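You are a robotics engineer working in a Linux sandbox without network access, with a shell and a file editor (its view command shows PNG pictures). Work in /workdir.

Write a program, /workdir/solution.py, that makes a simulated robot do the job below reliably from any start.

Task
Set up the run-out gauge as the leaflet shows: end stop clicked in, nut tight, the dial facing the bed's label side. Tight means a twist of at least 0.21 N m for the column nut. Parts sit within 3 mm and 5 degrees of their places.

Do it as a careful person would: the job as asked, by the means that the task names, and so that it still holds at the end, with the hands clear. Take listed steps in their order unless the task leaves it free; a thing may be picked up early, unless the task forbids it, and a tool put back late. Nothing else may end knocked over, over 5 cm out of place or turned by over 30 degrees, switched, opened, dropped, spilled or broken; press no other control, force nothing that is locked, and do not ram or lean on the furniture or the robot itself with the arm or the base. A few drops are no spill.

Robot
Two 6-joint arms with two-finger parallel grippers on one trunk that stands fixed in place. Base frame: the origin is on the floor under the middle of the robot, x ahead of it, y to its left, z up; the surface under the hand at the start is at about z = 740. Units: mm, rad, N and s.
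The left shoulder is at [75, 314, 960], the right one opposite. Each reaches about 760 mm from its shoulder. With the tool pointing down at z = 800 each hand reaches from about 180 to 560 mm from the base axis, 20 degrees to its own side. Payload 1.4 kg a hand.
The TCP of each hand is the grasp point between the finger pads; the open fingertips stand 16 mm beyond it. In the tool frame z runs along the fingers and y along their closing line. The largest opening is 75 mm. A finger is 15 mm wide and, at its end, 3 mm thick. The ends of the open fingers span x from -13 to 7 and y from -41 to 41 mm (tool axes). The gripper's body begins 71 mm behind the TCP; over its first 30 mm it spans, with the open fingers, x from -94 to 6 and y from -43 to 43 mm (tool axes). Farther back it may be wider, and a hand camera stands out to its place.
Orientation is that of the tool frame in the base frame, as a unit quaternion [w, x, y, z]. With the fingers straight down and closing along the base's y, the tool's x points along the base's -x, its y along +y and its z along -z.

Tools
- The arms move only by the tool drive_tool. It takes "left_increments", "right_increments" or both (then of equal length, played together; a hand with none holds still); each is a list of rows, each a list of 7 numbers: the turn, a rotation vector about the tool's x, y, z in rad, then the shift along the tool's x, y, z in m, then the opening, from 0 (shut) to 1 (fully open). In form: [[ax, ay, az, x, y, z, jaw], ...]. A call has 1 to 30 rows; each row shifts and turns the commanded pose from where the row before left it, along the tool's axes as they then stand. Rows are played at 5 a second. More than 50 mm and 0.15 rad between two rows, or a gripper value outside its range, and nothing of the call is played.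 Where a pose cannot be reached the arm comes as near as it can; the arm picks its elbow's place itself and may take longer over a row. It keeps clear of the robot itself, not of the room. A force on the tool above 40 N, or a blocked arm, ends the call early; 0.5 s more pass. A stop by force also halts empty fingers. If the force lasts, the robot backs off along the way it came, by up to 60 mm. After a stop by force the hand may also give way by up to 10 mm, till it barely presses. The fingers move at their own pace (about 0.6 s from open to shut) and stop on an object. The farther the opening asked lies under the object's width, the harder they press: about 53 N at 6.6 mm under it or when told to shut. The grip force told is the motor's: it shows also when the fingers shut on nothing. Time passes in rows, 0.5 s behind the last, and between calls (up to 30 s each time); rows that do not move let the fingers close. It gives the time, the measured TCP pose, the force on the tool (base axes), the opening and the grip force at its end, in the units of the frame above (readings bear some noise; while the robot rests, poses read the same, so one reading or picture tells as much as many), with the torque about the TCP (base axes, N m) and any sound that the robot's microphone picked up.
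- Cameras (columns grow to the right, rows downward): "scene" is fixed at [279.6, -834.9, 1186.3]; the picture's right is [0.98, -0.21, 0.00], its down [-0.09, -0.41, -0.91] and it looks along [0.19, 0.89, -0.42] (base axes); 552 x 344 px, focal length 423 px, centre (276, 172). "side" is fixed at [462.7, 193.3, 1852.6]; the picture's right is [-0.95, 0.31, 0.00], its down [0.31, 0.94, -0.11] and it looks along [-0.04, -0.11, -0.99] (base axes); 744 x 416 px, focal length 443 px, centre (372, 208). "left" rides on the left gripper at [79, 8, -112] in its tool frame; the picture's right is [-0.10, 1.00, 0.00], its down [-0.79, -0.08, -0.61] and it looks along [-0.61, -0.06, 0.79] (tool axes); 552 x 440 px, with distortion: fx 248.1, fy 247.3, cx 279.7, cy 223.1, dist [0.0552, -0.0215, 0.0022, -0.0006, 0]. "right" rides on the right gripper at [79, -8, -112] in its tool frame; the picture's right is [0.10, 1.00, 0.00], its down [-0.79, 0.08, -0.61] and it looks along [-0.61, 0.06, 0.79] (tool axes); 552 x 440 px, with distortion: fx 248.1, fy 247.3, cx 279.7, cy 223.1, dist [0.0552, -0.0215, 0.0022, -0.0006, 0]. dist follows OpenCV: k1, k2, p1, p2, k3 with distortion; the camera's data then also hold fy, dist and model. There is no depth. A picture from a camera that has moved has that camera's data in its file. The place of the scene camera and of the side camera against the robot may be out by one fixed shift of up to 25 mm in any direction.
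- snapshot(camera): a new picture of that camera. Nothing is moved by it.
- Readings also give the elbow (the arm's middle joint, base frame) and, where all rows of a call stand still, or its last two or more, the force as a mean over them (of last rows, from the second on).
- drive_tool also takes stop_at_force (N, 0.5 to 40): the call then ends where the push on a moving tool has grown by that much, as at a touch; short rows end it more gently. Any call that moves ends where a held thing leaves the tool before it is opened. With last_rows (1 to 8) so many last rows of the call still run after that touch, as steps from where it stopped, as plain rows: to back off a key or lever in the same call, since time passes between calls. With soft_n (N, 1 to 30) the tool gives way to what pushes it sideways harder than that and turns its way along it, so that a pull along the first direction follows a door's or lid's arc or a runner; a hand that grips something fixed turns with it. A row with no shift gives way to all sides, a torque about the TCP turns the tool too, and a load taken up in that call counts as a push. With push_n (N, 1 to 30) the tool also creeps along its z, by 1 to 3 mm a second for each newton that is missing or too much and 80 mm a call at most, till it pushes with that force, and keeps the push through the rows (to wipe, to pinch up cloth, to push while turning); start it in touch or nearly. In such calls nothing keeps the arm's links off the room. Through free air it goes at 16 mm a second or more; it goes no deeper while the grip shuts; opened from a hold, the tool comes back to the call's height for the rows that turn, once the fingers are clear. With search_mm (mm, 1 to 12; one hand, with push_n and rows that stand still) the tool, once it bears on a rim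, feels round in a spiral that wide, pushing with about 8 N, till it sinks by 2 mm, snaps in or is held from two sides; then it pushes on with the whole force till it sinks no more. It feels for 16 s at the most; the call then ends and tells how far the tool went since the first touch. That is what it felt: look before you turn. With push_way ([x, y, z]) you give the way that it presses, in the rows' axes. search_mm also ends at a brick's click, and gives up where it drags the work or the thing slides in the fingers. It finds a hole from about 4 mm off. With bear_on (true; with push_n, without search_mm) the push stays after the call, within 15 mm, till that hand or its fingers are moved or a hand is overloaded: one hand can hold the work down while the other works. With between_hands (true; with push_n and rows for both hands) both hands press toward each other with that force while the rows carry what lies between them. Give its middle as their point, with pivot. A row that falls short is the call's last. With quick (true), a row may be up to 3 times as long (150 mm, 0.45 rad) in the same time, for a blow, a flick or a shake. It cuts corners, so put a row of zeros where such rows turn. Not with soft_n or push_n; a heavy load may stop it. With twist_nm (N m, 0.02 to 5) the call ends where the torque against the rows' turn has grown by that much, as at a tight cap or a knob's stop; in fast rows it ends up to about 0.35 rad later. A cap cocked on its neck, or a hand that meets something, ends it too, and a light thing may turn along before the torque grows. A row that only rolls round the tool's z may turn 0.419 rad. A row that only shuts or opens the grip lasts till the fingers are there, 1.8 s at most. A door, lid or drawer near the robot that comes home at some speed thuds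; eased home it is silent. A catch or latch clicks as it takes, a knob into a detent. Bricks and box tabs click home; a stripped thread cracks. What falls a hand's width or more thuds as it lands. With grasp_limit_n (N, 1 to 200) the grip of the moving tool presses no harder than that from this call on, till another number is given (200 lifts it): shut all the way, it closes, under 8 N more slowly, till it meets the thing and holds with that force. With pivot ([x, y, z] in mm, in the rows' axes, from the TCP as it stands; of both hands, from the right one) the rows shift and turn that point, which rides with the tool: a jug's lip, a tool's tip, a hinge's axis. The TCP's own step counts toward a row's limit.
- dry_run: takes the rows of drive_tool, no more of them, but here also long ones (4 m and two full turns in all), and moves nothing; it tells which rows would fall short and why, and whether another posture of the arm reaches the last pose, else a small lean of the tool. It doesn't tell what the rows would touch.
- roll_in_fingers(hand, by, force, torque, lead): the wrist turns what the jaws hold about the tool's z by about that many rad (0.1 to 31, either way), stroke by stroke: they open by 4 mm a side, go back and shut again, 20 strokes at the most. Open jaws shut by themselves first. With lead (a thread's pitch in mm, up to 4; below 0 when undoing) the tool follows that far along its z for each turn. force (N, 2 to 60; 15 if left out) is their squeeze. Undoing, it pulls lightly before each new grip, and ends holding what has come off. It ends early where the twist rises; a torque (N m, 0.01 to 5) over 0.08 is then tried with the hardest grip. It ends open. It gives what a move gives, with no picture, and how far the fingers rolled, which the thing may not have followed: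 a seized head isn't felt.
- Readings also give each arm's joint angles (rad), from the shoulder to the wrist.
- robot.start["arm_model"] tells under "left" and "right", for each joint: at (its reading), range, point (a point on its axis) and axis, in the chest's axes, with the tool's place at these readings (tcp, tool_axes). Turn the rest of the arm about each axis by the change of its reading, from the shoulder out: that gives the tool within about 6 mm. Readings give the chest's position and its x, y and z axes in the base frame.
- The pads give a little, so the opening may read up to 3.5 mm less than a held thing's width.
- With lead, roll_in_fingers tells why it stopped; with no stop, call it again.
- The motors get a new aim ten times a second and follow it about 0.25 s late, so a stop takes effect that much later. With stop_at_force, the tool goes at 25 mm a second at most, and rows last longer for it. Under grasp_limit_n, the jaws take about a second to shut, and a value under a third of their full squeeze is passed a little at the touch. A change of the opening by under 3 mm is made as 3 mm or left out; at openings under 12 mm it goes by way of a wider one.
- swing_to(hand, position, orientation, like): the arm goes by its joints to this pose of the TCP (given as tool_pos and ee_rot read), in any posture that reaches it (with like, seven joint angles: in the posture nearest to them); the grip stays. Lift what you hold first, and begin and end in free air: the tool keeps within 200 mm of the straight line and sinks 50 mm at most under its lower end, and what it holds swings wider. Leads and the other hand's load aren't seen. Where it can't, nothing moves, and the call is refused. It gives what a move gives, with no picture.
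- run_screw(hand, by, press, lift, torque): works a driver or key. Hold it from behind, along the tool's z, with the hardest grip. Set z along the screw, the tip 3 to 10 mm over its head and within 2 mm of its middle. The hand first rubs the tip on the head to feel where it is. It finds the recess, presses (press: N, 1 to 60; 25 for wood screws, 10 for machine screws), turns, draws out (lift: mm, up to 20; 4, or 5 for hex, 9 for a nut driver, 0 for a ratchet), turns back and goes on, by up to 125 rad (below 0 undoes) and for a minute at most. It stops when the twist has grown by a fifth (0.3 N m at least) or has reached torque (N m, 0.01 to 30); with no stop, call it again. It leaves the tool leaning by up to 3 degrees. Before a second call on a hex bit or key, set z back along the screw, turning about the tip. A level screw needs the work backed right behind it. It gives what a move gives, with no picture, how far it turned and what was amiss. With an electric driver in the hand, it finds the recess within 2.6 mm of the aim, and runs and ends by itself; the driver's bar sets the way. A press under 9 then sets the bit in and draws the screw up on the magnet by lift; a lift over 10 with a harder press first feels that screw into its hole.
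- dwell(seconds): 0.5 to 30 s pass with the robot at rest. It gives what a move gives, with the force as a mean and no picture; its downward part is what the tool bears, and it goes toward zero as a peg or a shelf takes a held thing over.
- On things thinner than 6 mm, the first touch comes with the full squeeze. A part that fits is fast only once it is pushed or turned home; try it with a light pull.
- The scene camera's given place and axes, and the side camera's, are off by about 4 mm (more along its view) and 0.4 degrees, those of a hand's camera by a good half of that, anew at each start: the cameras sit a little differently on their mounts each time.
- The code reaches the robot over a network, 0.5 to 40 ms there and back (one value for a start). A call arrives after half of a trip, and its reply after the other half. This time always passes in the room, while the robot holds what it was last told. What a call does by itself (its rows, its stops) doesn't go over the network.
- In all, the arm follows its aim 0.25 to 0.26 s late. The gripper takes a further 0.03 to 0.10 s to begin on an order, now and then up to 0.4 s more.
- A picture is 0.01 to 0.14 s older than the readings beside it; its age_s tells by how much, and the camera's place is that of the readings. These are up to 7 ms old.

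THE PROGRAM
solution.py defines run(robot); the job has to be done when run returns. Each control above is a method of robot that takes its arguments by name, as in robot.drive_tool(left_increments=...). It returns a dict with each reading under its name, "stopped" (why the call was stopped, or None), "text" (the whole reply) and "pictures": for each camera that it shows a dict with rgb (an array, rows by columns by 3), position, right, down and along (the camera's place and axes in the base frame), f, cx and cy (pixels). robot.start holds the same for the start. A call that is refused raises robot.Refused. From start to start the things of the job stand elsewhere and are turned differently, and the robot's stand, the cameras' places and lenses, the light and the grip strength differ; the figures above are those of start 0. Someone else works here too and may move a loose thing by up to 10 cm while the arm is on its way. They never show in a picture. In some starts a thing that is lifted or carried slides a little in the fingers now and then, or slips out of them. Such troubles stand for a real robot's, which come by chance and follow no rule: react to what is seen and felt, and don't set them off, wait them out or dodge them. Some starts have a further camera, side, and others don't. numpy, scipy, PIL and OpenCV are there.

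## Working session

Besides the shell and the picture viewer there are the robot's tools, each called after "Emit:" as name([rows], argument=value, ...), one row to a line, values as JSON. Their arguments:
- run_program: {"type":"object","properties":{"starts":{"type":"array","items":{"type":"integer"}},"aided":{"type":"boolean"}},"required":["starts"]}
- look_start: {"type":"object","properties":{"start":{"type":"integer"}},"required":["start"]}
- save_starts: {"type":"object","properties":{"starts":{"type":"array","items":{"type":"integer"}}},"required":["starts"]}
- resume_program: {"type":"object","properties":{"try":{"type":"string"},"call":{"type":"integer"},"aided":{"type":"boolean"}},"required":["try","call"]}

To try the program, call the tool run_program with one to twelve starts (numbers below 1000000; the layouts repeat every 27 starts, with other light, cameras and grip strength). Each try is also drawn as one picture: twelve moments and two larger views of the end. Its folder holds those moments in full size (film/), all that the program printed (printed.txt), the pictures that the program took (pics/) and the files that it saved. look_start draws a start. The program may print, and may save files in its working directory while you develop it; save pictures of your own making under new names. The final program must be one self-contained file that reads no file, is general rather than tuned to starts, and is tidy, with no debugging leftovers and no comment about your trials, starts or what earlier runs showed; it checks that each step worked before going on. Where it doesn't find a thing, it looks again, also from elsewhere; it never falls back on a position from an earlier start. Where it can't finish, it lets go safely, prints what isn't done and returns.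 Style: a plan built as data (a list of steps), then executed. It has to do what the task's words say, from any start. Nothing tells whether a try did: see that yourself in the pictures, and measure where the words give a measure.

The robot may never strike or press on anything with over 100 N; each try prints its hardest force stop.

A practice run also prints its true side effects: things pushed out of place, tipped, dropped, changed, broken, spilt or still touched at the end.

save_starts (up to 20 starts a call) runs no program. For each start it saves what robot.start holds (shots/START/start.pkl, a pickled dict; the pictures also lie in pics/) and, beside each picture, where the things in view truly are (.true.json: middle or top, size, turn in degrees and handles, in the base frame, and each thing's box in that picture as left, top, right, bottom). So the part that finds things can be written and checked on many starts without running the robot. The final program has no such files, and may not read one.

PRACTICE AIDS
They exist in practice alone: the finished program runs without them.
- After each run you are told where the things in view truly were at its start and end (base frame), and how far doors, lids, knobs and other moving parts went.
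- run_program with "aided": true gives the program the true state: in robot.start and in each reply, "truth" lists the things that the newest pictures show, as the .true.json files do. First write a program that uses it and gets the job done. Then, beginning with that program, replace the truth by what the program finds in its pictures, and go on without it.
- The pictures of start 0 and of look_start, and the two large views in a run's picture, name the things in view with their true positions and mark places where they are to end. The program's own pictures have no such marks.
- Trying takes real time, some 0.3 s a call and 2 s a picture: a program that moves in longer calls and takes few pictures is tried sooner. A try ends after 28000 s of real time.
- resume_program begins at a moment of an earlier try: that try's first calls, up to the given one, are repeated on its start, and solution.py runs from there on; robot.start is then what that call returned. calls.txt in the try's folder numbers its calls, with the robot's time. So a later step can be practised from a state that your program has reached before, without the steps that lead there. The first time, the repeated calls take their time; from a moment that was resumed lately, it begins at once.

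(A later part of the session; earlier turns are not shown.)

Emit:
run_program(starts=[196,197,205,208,210,212,213,214,194,204,207,198])

```text
start 196: the program ran to its end; ended at 931 s after 642 calls; force stops 0; side effects: none; picture: runs/034_start196/film.png
truly, at the start (base frame, mm): gauge bed middle [504.0, -32.0, 763.0], turned -100.0 degrees; roller stand middle [422.0, 200.0, 760.0], turned 173.0 degrees; roller stand middle [418.0, 276.0, 760.0], turned -54.0 degrees; steel roller middle [523.0, 242.0, 775.0], turned -59.0 degrees; steel roller middle [563.0, 265.0, 775.0], turned -59.0 degrees; steel roller middle [602.0, 289.0, 775.0], turned -59.0 degrees; steel roller middle [642.0, 312.0, 775.0], turned -59.0 degrees; square column middle [620.0, -281.0, 808.0], turned -73.0 degrees; test bar middle [352.0, -23.0, 764.0], turned -98.0 degrees; dial arm middle [430.0, -248.0, 747.0], turned -92.0 degrees; small dial indicator middle [448.0, -350.0, 749.0], turned 152.0 degrees; brass end stop middle [603.0, -222.0, 805.0], turned -73.0 degrees; column nut middle [314.0, -294.0, 747.0], turned 163.0 degrees; nylon bar rest middle [352.0, -23.0, 753.0], turned -98.0 degrees; nylon roller holder middle [582.0, 277.0, 760.0], turned -59.0 degrees
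truly, at the end (base frame, mm): gauge bed middle [504.0, -32.0, 763.0], turned -100.0 degrees; roller stand middle [470.0, -102.0, 778.0], turned -100.0 degrees; roller stand middle [495.0, 46.0, 778.0], turned -100.0 degrees; steel roller middle [512.0, 43.0, 793.0], turned -100.0 degrees; steel roller middle [479.0, 49.0, 793.0], turned -100.0 degrees; steel roller middle [487.0, -105.0, 793.0], turned -100.0 degrees; steel roller middle [453.0, -99.0, 793.0], turned -100.0 degrees; square column middle [539.0, -38.0, 812.0], turned -101.0 degrees; test bar middle [483.0, -28.0, 805.0], turned -100.0 degrees; dial arm middle [511.0, -32.0, 841.0], turned -101.0 degrees; small dial indicator middle [482.0, -27.0, 860.0], turned -100.0 degrees; brass end stop middle [504.0, 99.0, 781.0], turned -26.0 degrees; column nut middle [539.0, -38.0, 855.0], turned 76.0 degrees; long spacer middle [376.0, -536.0, 751.0], turned -97.0 degrees; long spacer middle [368.0, -606.0, 751.0], turned -97.0 degrees; short spacer middle [448.0, -525.0, 746.0], turned -97.0 degrees
The gauge is set up.

start 197: the program ran to its end; ended at 957 s after 660 calls; force stops 0; side effects: none; picture: runs/034_start197/film.png
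truly, at the start (base frame, mm): gauge bed middle [494.0, 68.0, 763.0], turned -78.0 degrees; roller stand middle [370.0, 426.0, 760.0], turned 21.0 degrees; roller stand middle [553.0, 383.0, 760.0], turned -20.0 degrees; steel roller middle [405.0, 286.0, 775.0], turned -94.0 degrees; steel roller middle [451.0, 283.0, 775.0], turned -94.0 degrees; steel roller middle [497.0, 280.0, 775.0], turned -94.0 degrees; steel roller middle [543.0, 277.0, 775.0], turned -94.0 degrees; square column middle [651.0, -253.0, 808.0], turned -93.0 degrees; test bar middle [339.0, -43.0, 764.0], turned -78.0 degrees; dial arm middle [413.0, -288.0, 747.0], turned -173.0 degrees; small dial indicator middle [541.0, -182.0, 749.0], turned -76.0 degrees; brass end stop middle [655.0, -191.0, 805.0], turned -93.0 degrees; column nut middle [586.0, -363.0, 747.0], turned -84.0 degrees; nylon bar rest middle [339.0, -43.0, 753.0], turned -78.0 degrees; nylon roller holder middle [474.0, 281.0, 760.0], turned -94.0 degrees; long spacer middle [438.0, -533.0, 751.0], turned -87.0 degrees
truly, at the end (base frame, mm): gauge bed middle [494.0, 68.0, 763.0], turned -77.0 degrees; roller stand middle [456.0, 137.0, 778.0], turned 103.0 degrees; roller stand middle [489.0, -9.0, 778.0], turned -77.0 degrees; steel roller middle [473.0, 140.0, 793.0], turned -77.0 degrees; steel roller middle [440.0, 133.0, 793.0], turned -77.0 degrees; steel roller middle [505.0, -5.0, 793.0], turned -77.0 degrees; steel roller middle [472.0, -13.0, 793.0], turned -77.0 degrees; square column middle [528.0, 76.0, 812.0], turned -78.0 degrees; test bar middle [472.0, 64.0, 805.0], turned -77.0 degrees; dial arm middle [500.0, 70.0, 841.0], turned -78.0 degrees; small dial indicator middle [471.0, 64.0, 860.0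], turned -77.0 degrees; brass end stop middle [445.0, 189.0, 781.0], turned -31.0 degrees; column nut middle [528.0, 76.0, 855.0], turned -45.0 degrees; long spacer middle [438.0, -533.0, 751.0], turned -87.0 degrees; nylon roller holder middle [473.0, 281.0, 760.0], turned -94.0 degrees; long spacer middle [441.0, -603.0, 751.0], turned -87.0 degrees
The gauge is set up.

start 205: the program ran to its end; ended at 1064 s after 697 calls; force stops 0; side effects: none; picture: runs/034_start205/film.png
truly, at the start (base frame, mm): gauge bed middle [444.0, 53.0, 763.0], turned -105.0 degrees; roller stand middle [357.0, 464.0, 760.0], turned -107.0 degrees; roller stand middle [301.0, 185.0, 760.0], turned 152.0 degrees; steel roller middle [379.0, 363.0, 775.0], turned -124.0 degrees; steel roller middle [417.0, 337.0, 775.0], turned -124.0 degrees; steel roller middle [455.0, 311.0, 775.0], turned -124.0 degrees; steel roller middle [493.0, 286.0, 775.0], turned -124.0 degrees; square column middle [563.0, -232.0, 808.0], turned -104.0 degrees; test bar middle [281.0, 17.0, 764.0], turned -86.0 degrees; dial arm middle [337.0, -193.0, 747.0], turned 20.0 degrees; small dial indicator middle [451.0, -197.0, 749.0], turned 173.0 degrees; brass end stop middle [578.0, -172.0, 805.0], turned -104.0 degrees; column nut middle [391.0, -362.0, 747.0], turned 41.0 degrees; nylon bar rest middle [281.0, 17.0, 753.0], turned -86.0 degrees; nylon roller holder middle [436.0, 324.0, 760.0], turned -124.0 degrees; nylon gauge holder middle [563.0, -232.0, 761.0], turned -104.0 degrees
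truly, at the end (base frame, mm): gauge bed middle [444.0, 53.0, 763.0], turned -105.0 degrees; roller stand middle [404.0, -14.0, 778.0], turned -105.0 degrees; roller stand middle [442.0, 131.0, 778.0], turned 75.0 degrees; steel roller middle [458.0, 127.0, 793.0], turned -105.0 degrees; steel roller middle [426.0, 135.0, 793.0], turned -105.0 degrees; steel roller middle [420.0, -18.0, 793.0], turned -105.0 degrees; steel roller middle [387.0, -10.0, 793.0], turned -105.0 degrees; square column middle [478.0, 44.0, 812.0], turned -15.0 degrees; test bar middle [423.0, 59.0, 805.0], turned -105.0 degrees; dial arm middle [450.0, 51.0, 841.0], turned -106.0 degrees; small dial indicator middle [422.0, 59.0, 860.0], turned -104.0 degrees; brass end stop middle [455.0, 182.0, 781.0], turned -23.0 degrees; column nut middle [478.0, 44.0, 855.0], turned 82.0 degrees; long spacer middle [325.0, -513.0, 751.0], turned -94.0 degrees; short spacer middle [396.0, -498.0, 746.0], turned -94.0 degrees; long spacer middle [320.0, -583.0, 751.0], turned -94.0 degrees
fit the third roller: the roller has slipped out of the fingers; trying again
fit the third roller: the roller has slipped out of the fingers; trying again
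fit the dial arm: the dial arm does not sit in its place; trying again
The gauge is set up.

start 208: the program ran to its end; ended at 1006 s after 688 calls; force stops 0; side effects: none; picture: runs/034_start208/film.png
truly, at the start (base frame, mm): gauge bed middle [435.0, -2.0, 763.0], turned -79.0 degrees; roller stand middle [283.0, 239.0, 760.0], turned -16.0 degrees; roller stand middle [467.0, 349.0, 760.0], turned 118.0 degrees; steel roller middle [400.0, 224.0, 775.0], turned -87.0 degrees; steel roller middle [446.0, 227.0, 775.0], turned -87.0 degrees; steel roller middle [492.0, 229.0, 775.0], turned -87.0 degrees; steel roller middle [538.0, 231.0, 775.0], turned -87.0 degrees; square column middle [456.0, -315.0, 808.0], turned -121.0 degrees; test bar middle [294.0, -22.0, 764.0], turned -86.0 degrees; dial arm middle [238.0, -209.0, 747.0], turned -7.0 degrees; small dial indicator middle [330.0, -431.0, 749.0], turned -27.0 degrees; brass end stop middle [488.0, -262.0, 805.0], turned -121.0 degrees; column nut middle [263.0, -370.0, 747.0], turned -176.0 degrees; nylon bar rest middle [294.0, -22.0, 753.0], turned -86.0 degrees; nylon roller holder middle [469.0, 228.0, 760.0], turned -87.0 degrees; nylon gauge holder middle [456.0, -315.0, 761.0], turned -121.0 degrees
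truly, at the end (base frame, mm): gauge bed middle [436.0, -2.0, 763.0], turned -79.0 degrees; roller stand middle [400.0, 67.0, 778.0], turned -79.0 degrees; roller stand middle [428.0, -80.0, 778.0], turned 100.0 degrees; steel roller middle [416.0, 70.0, 793.0], turned -79.0 degrees; steel roller middle [383.0, 64.0, 793.0], turned -79.0 degrees; steel roller middle [445.0, -77.0, 793.0], turned -80.0 degrees; steel roller middle [412.0, -83.0, 793.0], turned -80.0 degrees; square column middle [470.0, 4.0, 812.0], turned -79.0 degrees; test bar middle [414.0, -5.0, 805.0], turned -79.0 degrees; dial arm middle [441.0, -1.0, 841.0], turned -79.0 degrees; small dial indicator middle [413.0, -7.0, 860.0], turned -79.0 degrees; brass end stop middle [390.0, 120.0, 781.0], turned -123.0 degrees; column nut middle [470.0, 4.0, 855.0], turned -18.0 degrees; long spacer middle [322.0, -541.0, 751.0], turned -91.0 degrees; short spacer middle [393.0, -522.0, 746.0], turned -91.0 degrees; nylon gauge holder middle [456.0, -315.0, 761.0], turned -121.0 degrees
fit the nut: the nut does not sit in its place; trying again
The gauge is set up.

start 210: the program ran to its end; ended at 1017 s after 686 calls; force stops 0; side effects: none; picture: runs/034_start210/film.png
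truly, at the start (base frame, mm): gauge bed middle [490.0, 127.0, 763.0], turned -83.0 degrees; roller stand middle [303.0, 354.0, 760.0], turned 27.0 degrees; roller stand middle [435.0, 458.0, 760.0], turned -31.0 degrees; steel roller middle [402.0, 336.0, 775.0], turned -89.0 degrees; steel roller middle [448.0, 337.0, 775.0], turned -89.0 degrees; steel roller middle [494.0, 338.0, 775.0], turned -89.0 degrees; steel roller middle [540.0, 339.0, 775.0], turned -89.0 degrees; square column middle [608.0, -116.0, 808.0], turned -86.0 degrees; test bar middle [351.0, 146.0, 764.0], turned -96.0 degrees; dial arm middle [351.0, -70.0, 747.0], turned -75.0 degrees; small dial indicator middle [323.0, -229.0, 749.0], turned 34.0 degrees; brass end stop middle [603.0, -54.0, 805.0], turned -86.0 degrees; column nut middle [520.0, -144.0, 747.0], turned -150.0 degrees; long spacer middle [411.0, -455.0, 751.0], turned -86.0 degrees; nylon bar rest middle [351.0, 146.0, 753.0], turned -96.0 degrees; long spacer middle [416.0, -525.0, 751.0], turned -86.0 degrees
truly, at the end (base frame, mm): gauge bed middle [490.0, 127.0, 763.0], turned -83.0 degrees; roller stand middle [459.0, 199.0, 778.0], turned 97.0 degrees; roller stand middle [477.0, 50.0, 778.0], turned -83.0 degrees; steel roller middle [476.0, 202.0, 793.0], turned -83.0 degrees; steel roller middle [442.0, 198.0, 793.0], turned -83.0 degrees; steel roller middle [494.0, 52.0, 793.0], turned -83.0 degrees; steel roller middle [461.0, 48.0, 793.0], turned -83.0 degrees; square column middle [525.0, 132.0, 812.0], turned -83.0 degrees; test bar middle [468.0, 126.0, 804.0], turned -83.0 degrees; dial arm middle [496.0, 129.0, 841.0], turned -84.0 degrees; small dial indicator middle [467.0, 126.0, 860.0],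 turned -83.0 degrees; brass end stop middle [452.0, 252.0, 781.0], turned -112.0 degrees; column nut middle [524.0, 132.0, 855.0], turned 147.0 degrees; long spacer middle [411.0, -455.0, 751.0], turned -86.0 degrees; long spacer middle [416.0, -525.0, 751.0], turned -86.0 degrees; nylon roller holder middle [471.0, 337.0, 760.0], turned -89.0 degrees
fit the test bar: the test bar is not where it was; trying again
fit the test bar: the test bar does not sit in its place; trying again
The gauge is set up.

start 212: the program ran to its end; ended at 1045 s after 661 calls; force stops 0; side effects: none; picture: runs/034_start212/film.png
truly, at the start (base frame, mm): gauge bed middle [378.0, 225.0, 763.0], turned 80.0 degrees; roller stand middle [302.0, 537.0, 760.0], turned 69.0 degrees; roller stand middle [209.0, 509.0, 760.0], turned -156.0 degrees; steel roller middle [277.0, 441.0, 775.0], turned -87.0 degrees; steel roller middle [323.0, 444.0, 775.0], turned -87.0 degrees; steel roller middle [369.0, 446.0, 775.0], turned -87.0 degrees; steel roller middle [415.0, 449.0, 775.0], turned -87.0 degrees; square column middle [523.0, -89.0, 808.0], turned -82.0 degrees; test bar middle [209.0, 252.0, 764.0], turned -95.0 degrees; dial arm middle [327.0, -75.0, 747.0], turned -33.0 degrees; small dial indicator middle [471.0, -55.0, 749.0], turned 167.0 degrees; brass end stop middle [515.0, -28.0, 805.0], turned -82.0 degrees; column nut middle [269.0, 5.0, 747.0], turned 121.0 degrees; nylon bar rest middle [209.0, 252.0, 753.0], turned -95.0 degrees; nylon roller holder middle [346.0, 445.0, 760.0], turned -87.0 degrees; nylon gauge holder middle [523.0, -89.0, 761.0], turned -82.0 degrees
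truly, at the end (base frame, mm): gauge bed middle [378.0, 225.0, 763.0], turned 80.0 degrees; roller stand middle [412.0, 295.0, 778.0], turned 80.0 degrees; roller stand middle [387.0, 147.0, 778.0], turned 80.0 degrees; steel roller middle [370.0, 150.0, 793.0], turned -100.0 degrees; steel roller middle [403.0, 145.0, 793.0], turned -100.0 degrees; steel roller middle [395.0, 298.0, 793.0], turned -100.0 degrees; steel roller middle [428.0, 293.0, 793.0], turned -100.0 degrees; square column middle [343.0, 231.0, 812.0], turned -10.0 degrees; test bar middle [399.0, 220.0, 805.0], turned -100.0 degrees; dial arm middle [372.0, 226.0, 841.0], turned 80.0 degrees; small dial indicator middle [401.0, 221.0, 860.0], turned 82.0 degrees; brass end stop middle [378.0, 94.0, 781.0], turned -88.0 degrees; column nut middle [343.0, 231.0, 855.0], turned 117.0 degrees; long spacer middle [316.0, -380.0, 751.0], turned -86.0 degrees; long spacer middle [321.0, -450.0, 751.0], turned -86.0 degrees; nylon roller holder middle [346.0, 445.0, 760.0], turned -87.0 degrees
fit the test bar: the left hand has not got to where it was sent; trying again
The gauge is set up.

start 213: the program ran to its end; ended at 919 s after 618 calls; force stops 0; side effects: none; picture: runs/034_start213/film.png
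truly, at the start (base frame, mm): gauge bed middle [518.0, 18.0, 763.0], turned -107.0 degrees; roller stand middle [377.0, 327.0, 760.0], turned 128.0 degrees; roller stand middle [511.0, 367.0, 760.0], turned 170.0 degrees; steel roller middle [399.0, 238.0, 775.0], turned -83.0 degrees; steel roller middle [445.0, 243.0, 775.0], turned -83.0 degrees; steel roller middle [491.0, 249.0, 775.0], turned -83.0 degrees; steel roller middle [536.0, 254.0, 775.0], turned -83.0 degrees; square column middle [616.0, -297.0, 808.0], turned -76.0 degrees; test bar middle [353.0, 67.0, 764.0], turned -92.0 degrees; dial arm middle [340.0, -279.0, 747.0], turned -24.0 degrees; small dial indicator middle [499.0, -376.0, 749.0], turned 141.0 degrees; brass end stop middle [601.0, -237.0, 805.0], turned -76.0 degrees; column nut middle [412.0, -184.0, 747.0], turned 3.0 degrees; nylon bar rest middle [353.0, 67.0, 753.0], turned -92.0 degrees; nylon roller holder middle [468.0, 246.0, 760.0], turned -83.0 degrees; nylon gauge holder middle [616.0, -297.0, 761.0], turned -76.0 degrees
truly, at the end (base frame, mm): gauge bed middle [518.0, 18.0, 763.0], turned -107.0 degrees; roller stand middle [519.0, 96.0, 778.0], turned 73.0 degrees; roller stand middle [475.0, -47.0, 778.0], turned 73.0 degrees; steel roller middle [535.0, 92.0, 793.0], turned -107.0 degrees; steel roller middle [503.0, 102.0, 793.0], turned -107.0 degrees; steel roller middle [491.0, -52.0, 793.0], turned -107.0 degrees; steel roller middle [459.0, -42.0, 793.0], turned -107.0 degrees; square column middle [552.0, 8.0, 812.0], turned -17.0 degrees; test bar middle [497.0, 25.0, 804.0], turned -107.0 degrees; dial arm middle [524.0, 17.0, 841.0], turned -109.0 degrees; small dial indicator middle [496.0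, 27.0, 860.0], turned -106.0 degrees; brass end stop middle [534.0, 147.0, 781.0], turned -30.0 degrees; column nut middle [551.0, 8.0, 855.0], turned 23.0 degrees; long spacer middle [440.0, -563.0, 751.0], turned -86.0 degrees; nylon roller holder middle [467.0, 248.0, 760.0], turned -83.0 degrees; short spacer middle [509.0, -538.0, 746.0], turned -86.0 degrees
The gauge is set up.

start 214: the program ran to its end; ended at 1234 s after 800 calls; force stops 0; side effects: none; picture: runs/034_start214/film.png
truly, at the start (base frame, mm): gauge bed middle [478.0, 58.0, 763.0], turned -107.0 degrees; roller stand middle [363.0, 342.0, 760.0], turned 163.0 degrees; roller stand middle [297.0, 349.0, 760.0], turned -151.0 degrees; steel roller middle [448.0, 313.0, 775.0], turned -115.0 degrees; steel roller middle [490.0, 293.0, 775.0], turned -115.0 degrees; steel roller middle [532.0, 274.0, 775.0], turned -115.0 degrees; steel roller middle [574.0, 255.0, 775.0], turned -115.0 degrees; square column middle [563.0, -224.0, 808.0], turned -91.0 degrees; test bar middle [332.0, 84.0, 764.0], turned -101.0 degrees; dial arm middle [278.0, -323.0, 747.0], turned -90.0 degrees; small dial indicator middle [431.0, -197.0, 749.0], turned 152.0 degrees; brass end stop middle [564.0, -162.0, 805.0], turned -91.0 degrees; column nut middle [349.0, -172.0, 747.0], turned 17.0 degrees; long spacer middle [294.0, -493.0, 751.0], turned -97.0 degrees; short spacer middle [366.0, -481.0, 746.0], turned -97.0 degrees; long spacer middle [286.0, -562.0, 751.0], turned -97.0 degrees
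truly, at the end (base frame, mm): gauge bed middle [478.0, 58.0, 763.0], turned -107.0 degrees; roller stand middle [436.0, -7.0, 778.0], turned 73.0 degrees; roller stand middle [479.0, 136.0, 778.0], turned -106.0 degrees; steel roller middle [495.0, 131.0, 793.0], turned -106.0 degrees; steel roller middle [463.0, 141.0, 793.0], turned -106.0 degrees; steel roller middle [452.0, -12.0, 793.0], turned -107.0 degrees; steel roller middle [420.0, -2.0, 793.0], turned -107.0 degrees; square column middle [512.0, 48.0, 812.0], turned -17.0 degrees; test bar middle [457.0, 65.0, 805.0], turned -107.0 degrees; dial arm middle [484.0, 57.0, 841.0], turned -109.0 degrees; small dial indicator middle [456.0, 67.0, 860.0], turned -108.0 degrees; brass end stop middle [494.0, 188.0, 781.0], turned -47.0 degrees; column nut middle [511.0, 48.0, 855.0], turned 29.0 degrees; long spacer middle [294.0, -493.0, 751.0], turned -97.0 degrees; short spacer middle [366.0, -481.0, 746.0], turned -97.0 degrees; long spacer middle [286.0, -562.0, 751.0], turned -97.0 degrees
fit the second stand: the roller stand has slipped out of the fingers; trying again
fit the dial arm: the dial arm is not where it was; trying again
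fit the dial arm: the fingers shut to 0 mm on the dial arm; trying again
fit the dial arm: no free way for the left hand; trying again
fit the dial arm: the dial arm has slipped out of the fingers; trying again
fit the dial arm: the left hand has not got to where it was sent; trying again
fit the dial arm: the left hand has not got to where it was sent; trying again
The gauge is set up.

start 194: the program ran to its end; ended at 1050 s after 669 calls; force stops 0; side effects: none; picture: runs/034_start194/film.png
truly, at the start (base frame, mm): gauge bed middle [531.0, 152.0, 763.0], turned 79.0 degrees; roller stand middle [313.0, 351.0, 760.0], turned -97.0 degrees; roller stand middle [450.0, 513.0, 760.0], turned 19.0 degrees; steel roller middle [423.0, 396.0, 775.0], turned -85.0 degrees; steel roller middle [469.0, 400.0, 775.0], turned -85.0 degrees; steel roller middle [514.0, 403.0, 775.0], turned -85.0 degrees; steel roller middle [560.0, 407.0, 775.0], turned -85.0 degrees; square column middle [487.0, -151.0, 808.0], turned -113.0 degrees; test bar middle [350.0, 162.0, 764.0], turned -74.0 degrees; dial arm middle [624.0, -321.0, 747.0], turned -148.0 degrees; small dial indicator middle [344.0, -226.0, 749.0], turned -70.0 degrees; brass end stop middle [511.0, -94.0, 805.0], turned -113.0 degrees; column nut middle [350.0, 1.0, 747.0], turned 90.0 degrees; long spacer middle [413.0, -428.0, 751.0], turned -85.0 degrees; long spacer middle [419.0, -498.0, 751.0], turned -85.0 degrees; short spacer middle [482.0, -402.0, 746.0], turned -85.0 degrees
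truly, at the end (base frame, mm): gauge bed middle [531.0, 152.0, 763.0], turned 79.0 degrees; roller stand middle [539.0, 74.0, 778.0], turned -101.0 degrees; roller stand middle [567.0, 222.0, 778.0], turned -101.0 degrees; steel roller middle [523.0, 77.0, 793.0], turned -101.0 degrees; steel roller middle [556.0, 71.0, 793.0], turned -101.0 degrees; steel roller middle [550.0, 225.0, 793.0], turned -101.0 degrees; steel roller middle [583.0, 218.0, 793.0], turned -101.0 degrees; square column middle [497.0, 159.0, 812.0], turned -101.0 degrees; test bar middle [553.0, 147.0, 805.0], turned 79.0 degrees; dial arm middle [526.0, 153.0, 841.0], turned 79.0 degrees; small dial indicator middle [554.0, 147.0, 860.0], turned 78.0 degrees; brass end stop middle [529.0, 22.0, 781.0], turned -120.0 degrees; column nut middle [497.0, 158.0, 855.0], turned 107.0 degrees; long spacer middle [413.0, -428.0, 751.0], turned -85.0 degrees; long spacer middle [419.0, -498.0, 751.0], turned -85.0 degrees; short spacer middle [482.0, -402.0, 746.0], turned -85.0 degrees
fit the dial arm: the dial arm is not where it was; trying again
The gauge is set up.

start 204: the program ran to its end; ended at 1298 s after 832 calls; force stops 0; side effects: none; picture: runs/034_start204/film.png
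truly, at the start (base frame, mm): gauge bed middle [478.0, 41.0, 763.0], turned -84.0 degrees; roller stand middle [380.0, 262.0, 760.0], turned 101.0 degrees; roller stand middle [688.0, 301.0, 760.0], turned 76.0 degrees; steel roller middle [459.0, 259.0, 775.0], turned -88.0 degrees; steel roller middle [505.0, 260.0, 775.0], turned -88.0 degrees; steel roller middle [551.0, 262.0, 775.0], turned -88.0 degrees; steel roller middle [597.0, 263.0, 775.0], turned -88.0 degrees; square column middle [628.0, -285.0, 808.0], turned -85.0 degrees; test bar middle [342.0, 43.0, 764.0], turned -104.0 degrees; dial arm middle [732.0, -283.0, 747.0], turned -174.0 degrees; small dial indicator middle [524.0, -187.0, 749.0], turned -176.0 degrees; brass end stop middle [623.0, -223.0, 805.0], turned -85.0 degrees; column nut middle [352.0, -116.0, 747.0], turned -85.0 degrees; long spacer middle [476.0, -564.0, 751.0], turned -83.0 degrees; long spacer middle [484.0, -634.0, 751.0], turned -83.0 degrees; short spacer middle [543.0, -536.0, 746.0], turned -83.0 degrees
truly, at the end (base frame, mm): gauge bed middle [478.0, 41.0, 763.0], turned -84.0 degrees; roller stand middle [448.0, 113.0, 778.0], turned 96.0 degrees; roller stand middle [463.0, -36.0, 778.0], turned 96.0 degrees; steel roller middle [465.0, 115.0, 793.0], turned -84.0 degrees; steel roller middle [431.0, 112.0, 793.0], turned -84.0 degrees; steel roller middle [480.0, -34.0, 793.0], turned -84.0 degrees; steel roller middle [447.0, -38.0, 793.0], turned -84.0 degrees; square column middle [513.0, 45.0, 812.0], turned -84.0 degrees; test bar middle [456.0, 40.0, 805.0], turned -84.0 degrees; dial arm middle [484.0, 42.0, 841.0], turned -84.0 degrees; small dial indicator middle [455.0, 39.0, 860.0],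 turned -84.0 degrees; brass end stop middle [442.0, 166.0, 781.0], turned -19.0 degrees; column nut middle [512.0, 44.0, 855.0], turned -14.0 degrees; long spacer middle [476.0, -564.0, 751.0], turned -83.0 degrees; nylon roller holder middle [527.0, 260.0, 760.0], turned -88.0 degrees; short spacer middle [543.0, -536.0, 746.0], turned -83.0 degrees
fit the test bar: the test bar has slipped out of the fingers; trying again
fit the dial arm: the dial arm is not where it was; trying again
fit the dial arm: the right arm does not reach so far; trying again
fit the dial arm: the dial arm is not where it was; trying again
fit the dial arm: the dial arm is not where it was; trying again
fit the dial arm: the dial arm has slipped out of the fingers; trying again
fit the nut: the column nut has slipped out of the fingers; trying again
The gauge is set up.

start 207: the program ran to its end; ended at 1001 s after 676 calls; force stops 0; side effects: none; picture: runs/034_start207/film.png
truly, at the start (base frame, mm): gauge bed middle [484.0, 40.0, 763.0], turned -68.0 degrees; roller stand middle [351.0, 255.0, 760.0], turned -123.0 degrees; roller stand middle [351.0, 332.0, 760.0], turned 80.0 degrees; steel roller middle [450.0, 318.0, 775.0], turned -88.0 degrees; steel roller middle [496.0, 320.0, 775.0], turned -88.0 degrees; steel roller middle [542.0, 322.0, 775.0], turned -88.0 degrees; steel roller middle [588.0, 324.0, 775.0], turned -88.0 degrees; square column middle [580.0, -216.0, 808.0], turned -88.0 degrees; test bar middle [313.0, 9.0, 764.0], turned -96.0 degrees; dial arm middle [668.0, -209.0, 747.0], turned 146.0 degrees; small dial indicator middle [466.0, -248.0, 749.0], turned -140.0 degrees; brass end stop middle [577.0, -154.0, 805.0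], turned -88.0 degrees; column nut middle [325.0, -156.0, 747.0], turned -110.0 degrees; nylon bar rest middle [313.0, 9.0, 753.0], turned -96.0 degrees; nylon roller holder middle [519.0, 321.0, 760.0], turned -88.0 degrees; nylon gauge holder middle [580.0, -216.0, 761.0], turned -88.0 degrees
truly, at the end (base frame, mm): gauge bed middle [484.0, 40.0, 763.0], turned -68.0 degrees; roller stand middle [491.0, -37.0, 778.0], turned 111.0 degrees; roller stand middle [436.0, 102.0, 778.0], turned 111.0 degrees; steel roller middle [451.0, 109.0, 793.0], turned -69.0 degrees; steel roller middle [420.0, 96.0, 793.0], turned -69.0 degrees; steel roller middle [506.0, -31.0, 793.0], turned -69.0 degrees; steel roller middle [475.0, -44.0, 793.0], turned -69.0 degrees; square column middle [517.0, 53.0, 812.0], turned -68.0 degrees; test bar middle [463.0, 33.0, 804.0], turned -69.0 degrees; dial arm middle [489.0, 43.0, 841.0], turned -70.0 degrees; small dial indicator middle [462.0, 33.0, 860.0], turned -70.0 degrees; brass end stop middle [416.0, 152.0, 781.0], turned -39.0 degrees; column nut middle [516.0, 53.0, 855.0], turned -97.0 degrees; long spacer middle [410.0, -521.0, 751.0], turned -88.0 degrees; long spacer middle [413.0, -591.0, 751.0], turned -88.0 degrees; short spacer middle [479.0, -499.0, 746.0], turned -88.0 degrees
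fit the first stand: the roller stand is not where it was; trying again
The gauge is set up.

start 198: the program ran to its end; ended at 1048 s after 697 calls; force stops 0; side effects: none; picture: runs/034_start198/film.png
truly, at the start (base frame, mm): gauge bed middle [552.0, 40.0, 763.0], turned -94.0 degrees; roller stand middle [433.0, 434.0, 760.0], turned 142.0 degrees; roller stand middle [436.0, 189.0, 760.0], turned 156.0 degrees; steel roller middle [483.0, 300.0, 775.0], turned -102.0 degrees; steel roller middle [528.0, 290.0, 775.0], turned -102.0 degrees; steel roller middle [574.0, 281.0, 775.0], turned -102.0 degrees; steel roller middle [619.0, 271.0, 775.0], turned -102.0 degrees; square column middle [565.0, -299.0, 808.0], turned -106.0 degrees; test bar middle [412.0, 23.0, 764.0], turned -110.0 degrees; dial arm middle [434.0, -162.0, 747.0], turned -33.0 degrees; small dial indicator middle [682.0, -179.0, 749.0], turned -7.0 degrees; brass end stop middle [582.0, -239.0, 805.0], turned -106.0 degrees; column nut middle [334.0, -333.0, 747.0], turned 41.0 degrees; nylon bar rest middle [412.0, 23.0, 753.0], turned -110.0 degrees; nylon gauge holder middle [565.0, -299.0, 761.0], turned -106.0 degrees; nylon roller holder middle [551.0, 286.0, 760.0], turned -102.0 degrees
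truly, at the end (base frame, mm): gauge bed middle [552.0, 40.0, 763.0], turned -94.0 degrees; roller stand middle [535.0, 117.0, 778.0], turned 87.0 degrees; roller stand middle [526.0, -33.0, 778.0], turned 86.0 degrees; steel roller middle [552.0, 116.0, 793.0], turned -93.0 degrees; steel roller middle [518.0, 118.0, 793.0], turned -93.0 degrees; steel roller middle [542.0, -34.0, 793.0], turned -94.0 degrees; steel roller middle [509.0, -32.0, 793.0], turned -94.0 degrees; square column middle [588.0, 38.0, 812.0], turned -94.0 degrees; test bar middle [530.0, 42.0, 804.0], turned -93.0 degrees; dial arm middle [558.0, 40.0, 841.0], turned -94.0 degrees; small dial indicator middle [529.0, 42.0, 860.0], turned -93.0 degrees; brass end stop middle [538.0, 170.0, 781.0], turned -31.0 degrees; column nut middle [587.0, 38.0, 855.0], turned 97.0 degrees; long spacer middle [373.0, -537.0, 751.0], turned -96.0 degrees; long spacer middle [366.0, -607.0, 751.0], turned -96.0 degrees; short spacer middle [445.0, -525.0, 746.0], turned -96.0 degrees
fit the dial: the dial is not where it was; trying again
The gauge is set up.
```

```bash
cd /workdir && md5sum solution.py /tmp/final_034.py && wc -l solution.py && ls runs | grep 034 && ls runs/034_start214
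```

```text
4937677ffb9d3569e9b3556f51a4d06c  solution.py
4937677ffb9d3569e9b3556f51a4d06c  /tmp/final_034.py
2378 solution.py
034_start194
034_start196
034_start197
034_start198
034_start204
034_start205
034_start207
034_start208
034_start210
034_start212
034_start213
034_start214
calls.txt
film
film.png
pics
printed.txt
solution.py
```

View /workdir/runs/034_start214/film.png

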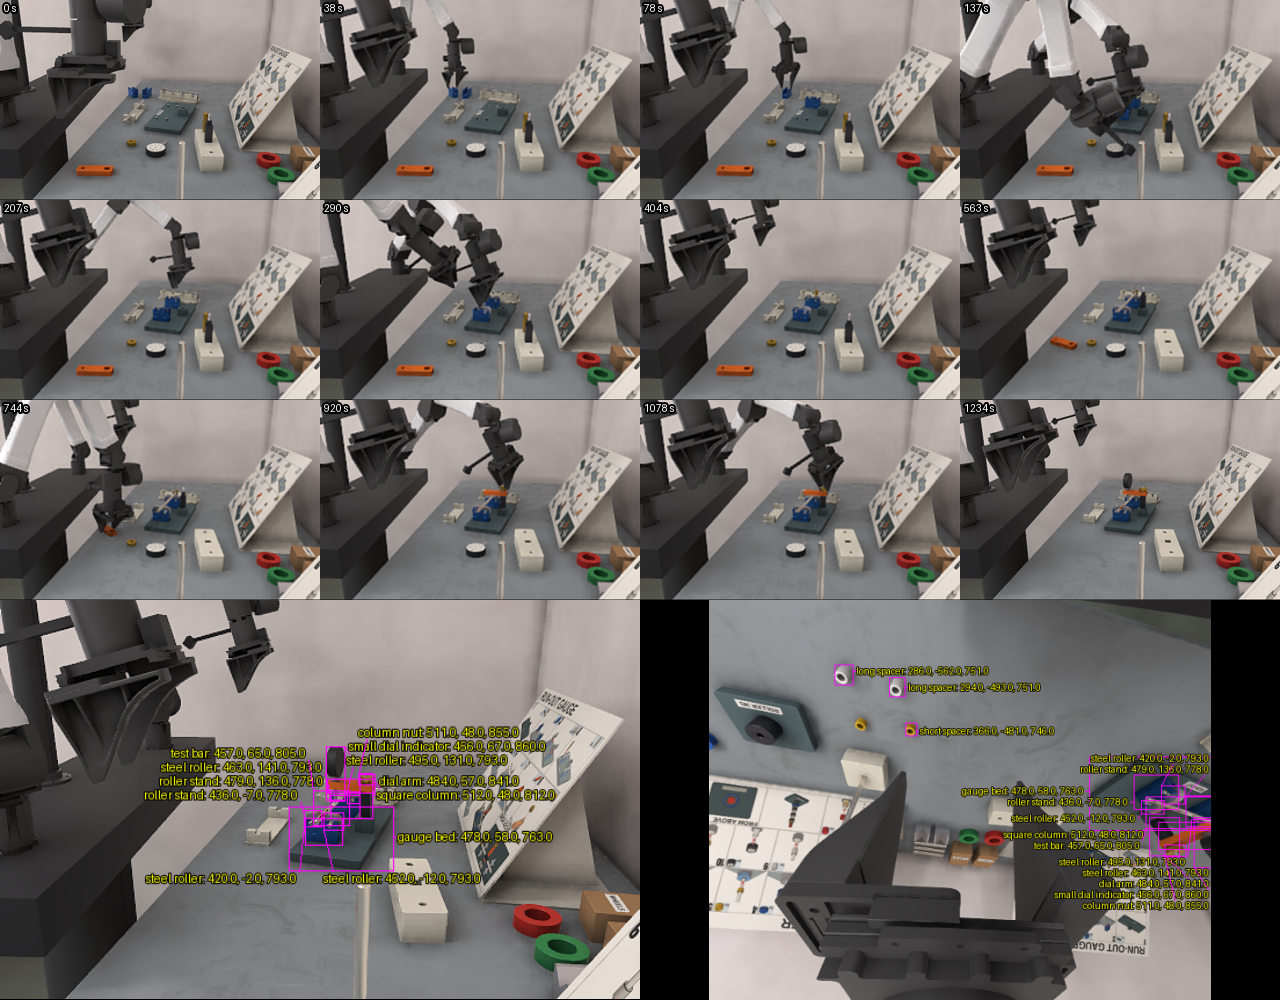

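```bash
cd /workdir && for s in 214 204 212; do echo "== $s"; cat runs/034_start$s/printed.txt; done; wc -l src/*
```

```text
== 214
fit the second stand: the roller stand has slipped out of the fingers; trying again
fit the dial arm: the dial arm is not where it was; trying again
fit the dial arm: the fingers shut to 0 mm on the dial arm; trying again
fit the dial arm: no free way for the left hand; trying again
fit the dial arm: the dial arm has slipped out of the fingers; trying again
fit the dial arm: the left hand has not got to where it was sent; trying again
fit the dial arm: the left hand has not got to where it was sent; trying again
The gauge is set up.
== 204
fit the test bar: the test bar has slipped out of the fingers; trying again
fit the dial arm: the dial arm is not where it was; trying again
fit the dial arm: the right arm does not reach so far; trying again
fit the dial arm: the dial arm is not where it was; trying again
fit the dial arm: the dial arm is not where it was; trying again
fit the dial arm: the dial arm has slipped out of the fingers; trying again
fit the nut: the column nut has slipped out of the fingers; trying again
The gauge is set up.
== 212
fit the test bar: the left hand has not got to where it was sent; trying again
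The gauge is set up.
   161 src/a_geom.py
   350 src/b_shape.py
   188 src/c_vision.py
   536 src/d_cell.py
   410 src/e_plan.py
   104 src/e_search.py
    82 src/f_move.py
   565 src/g_job.py
  2396 total
```

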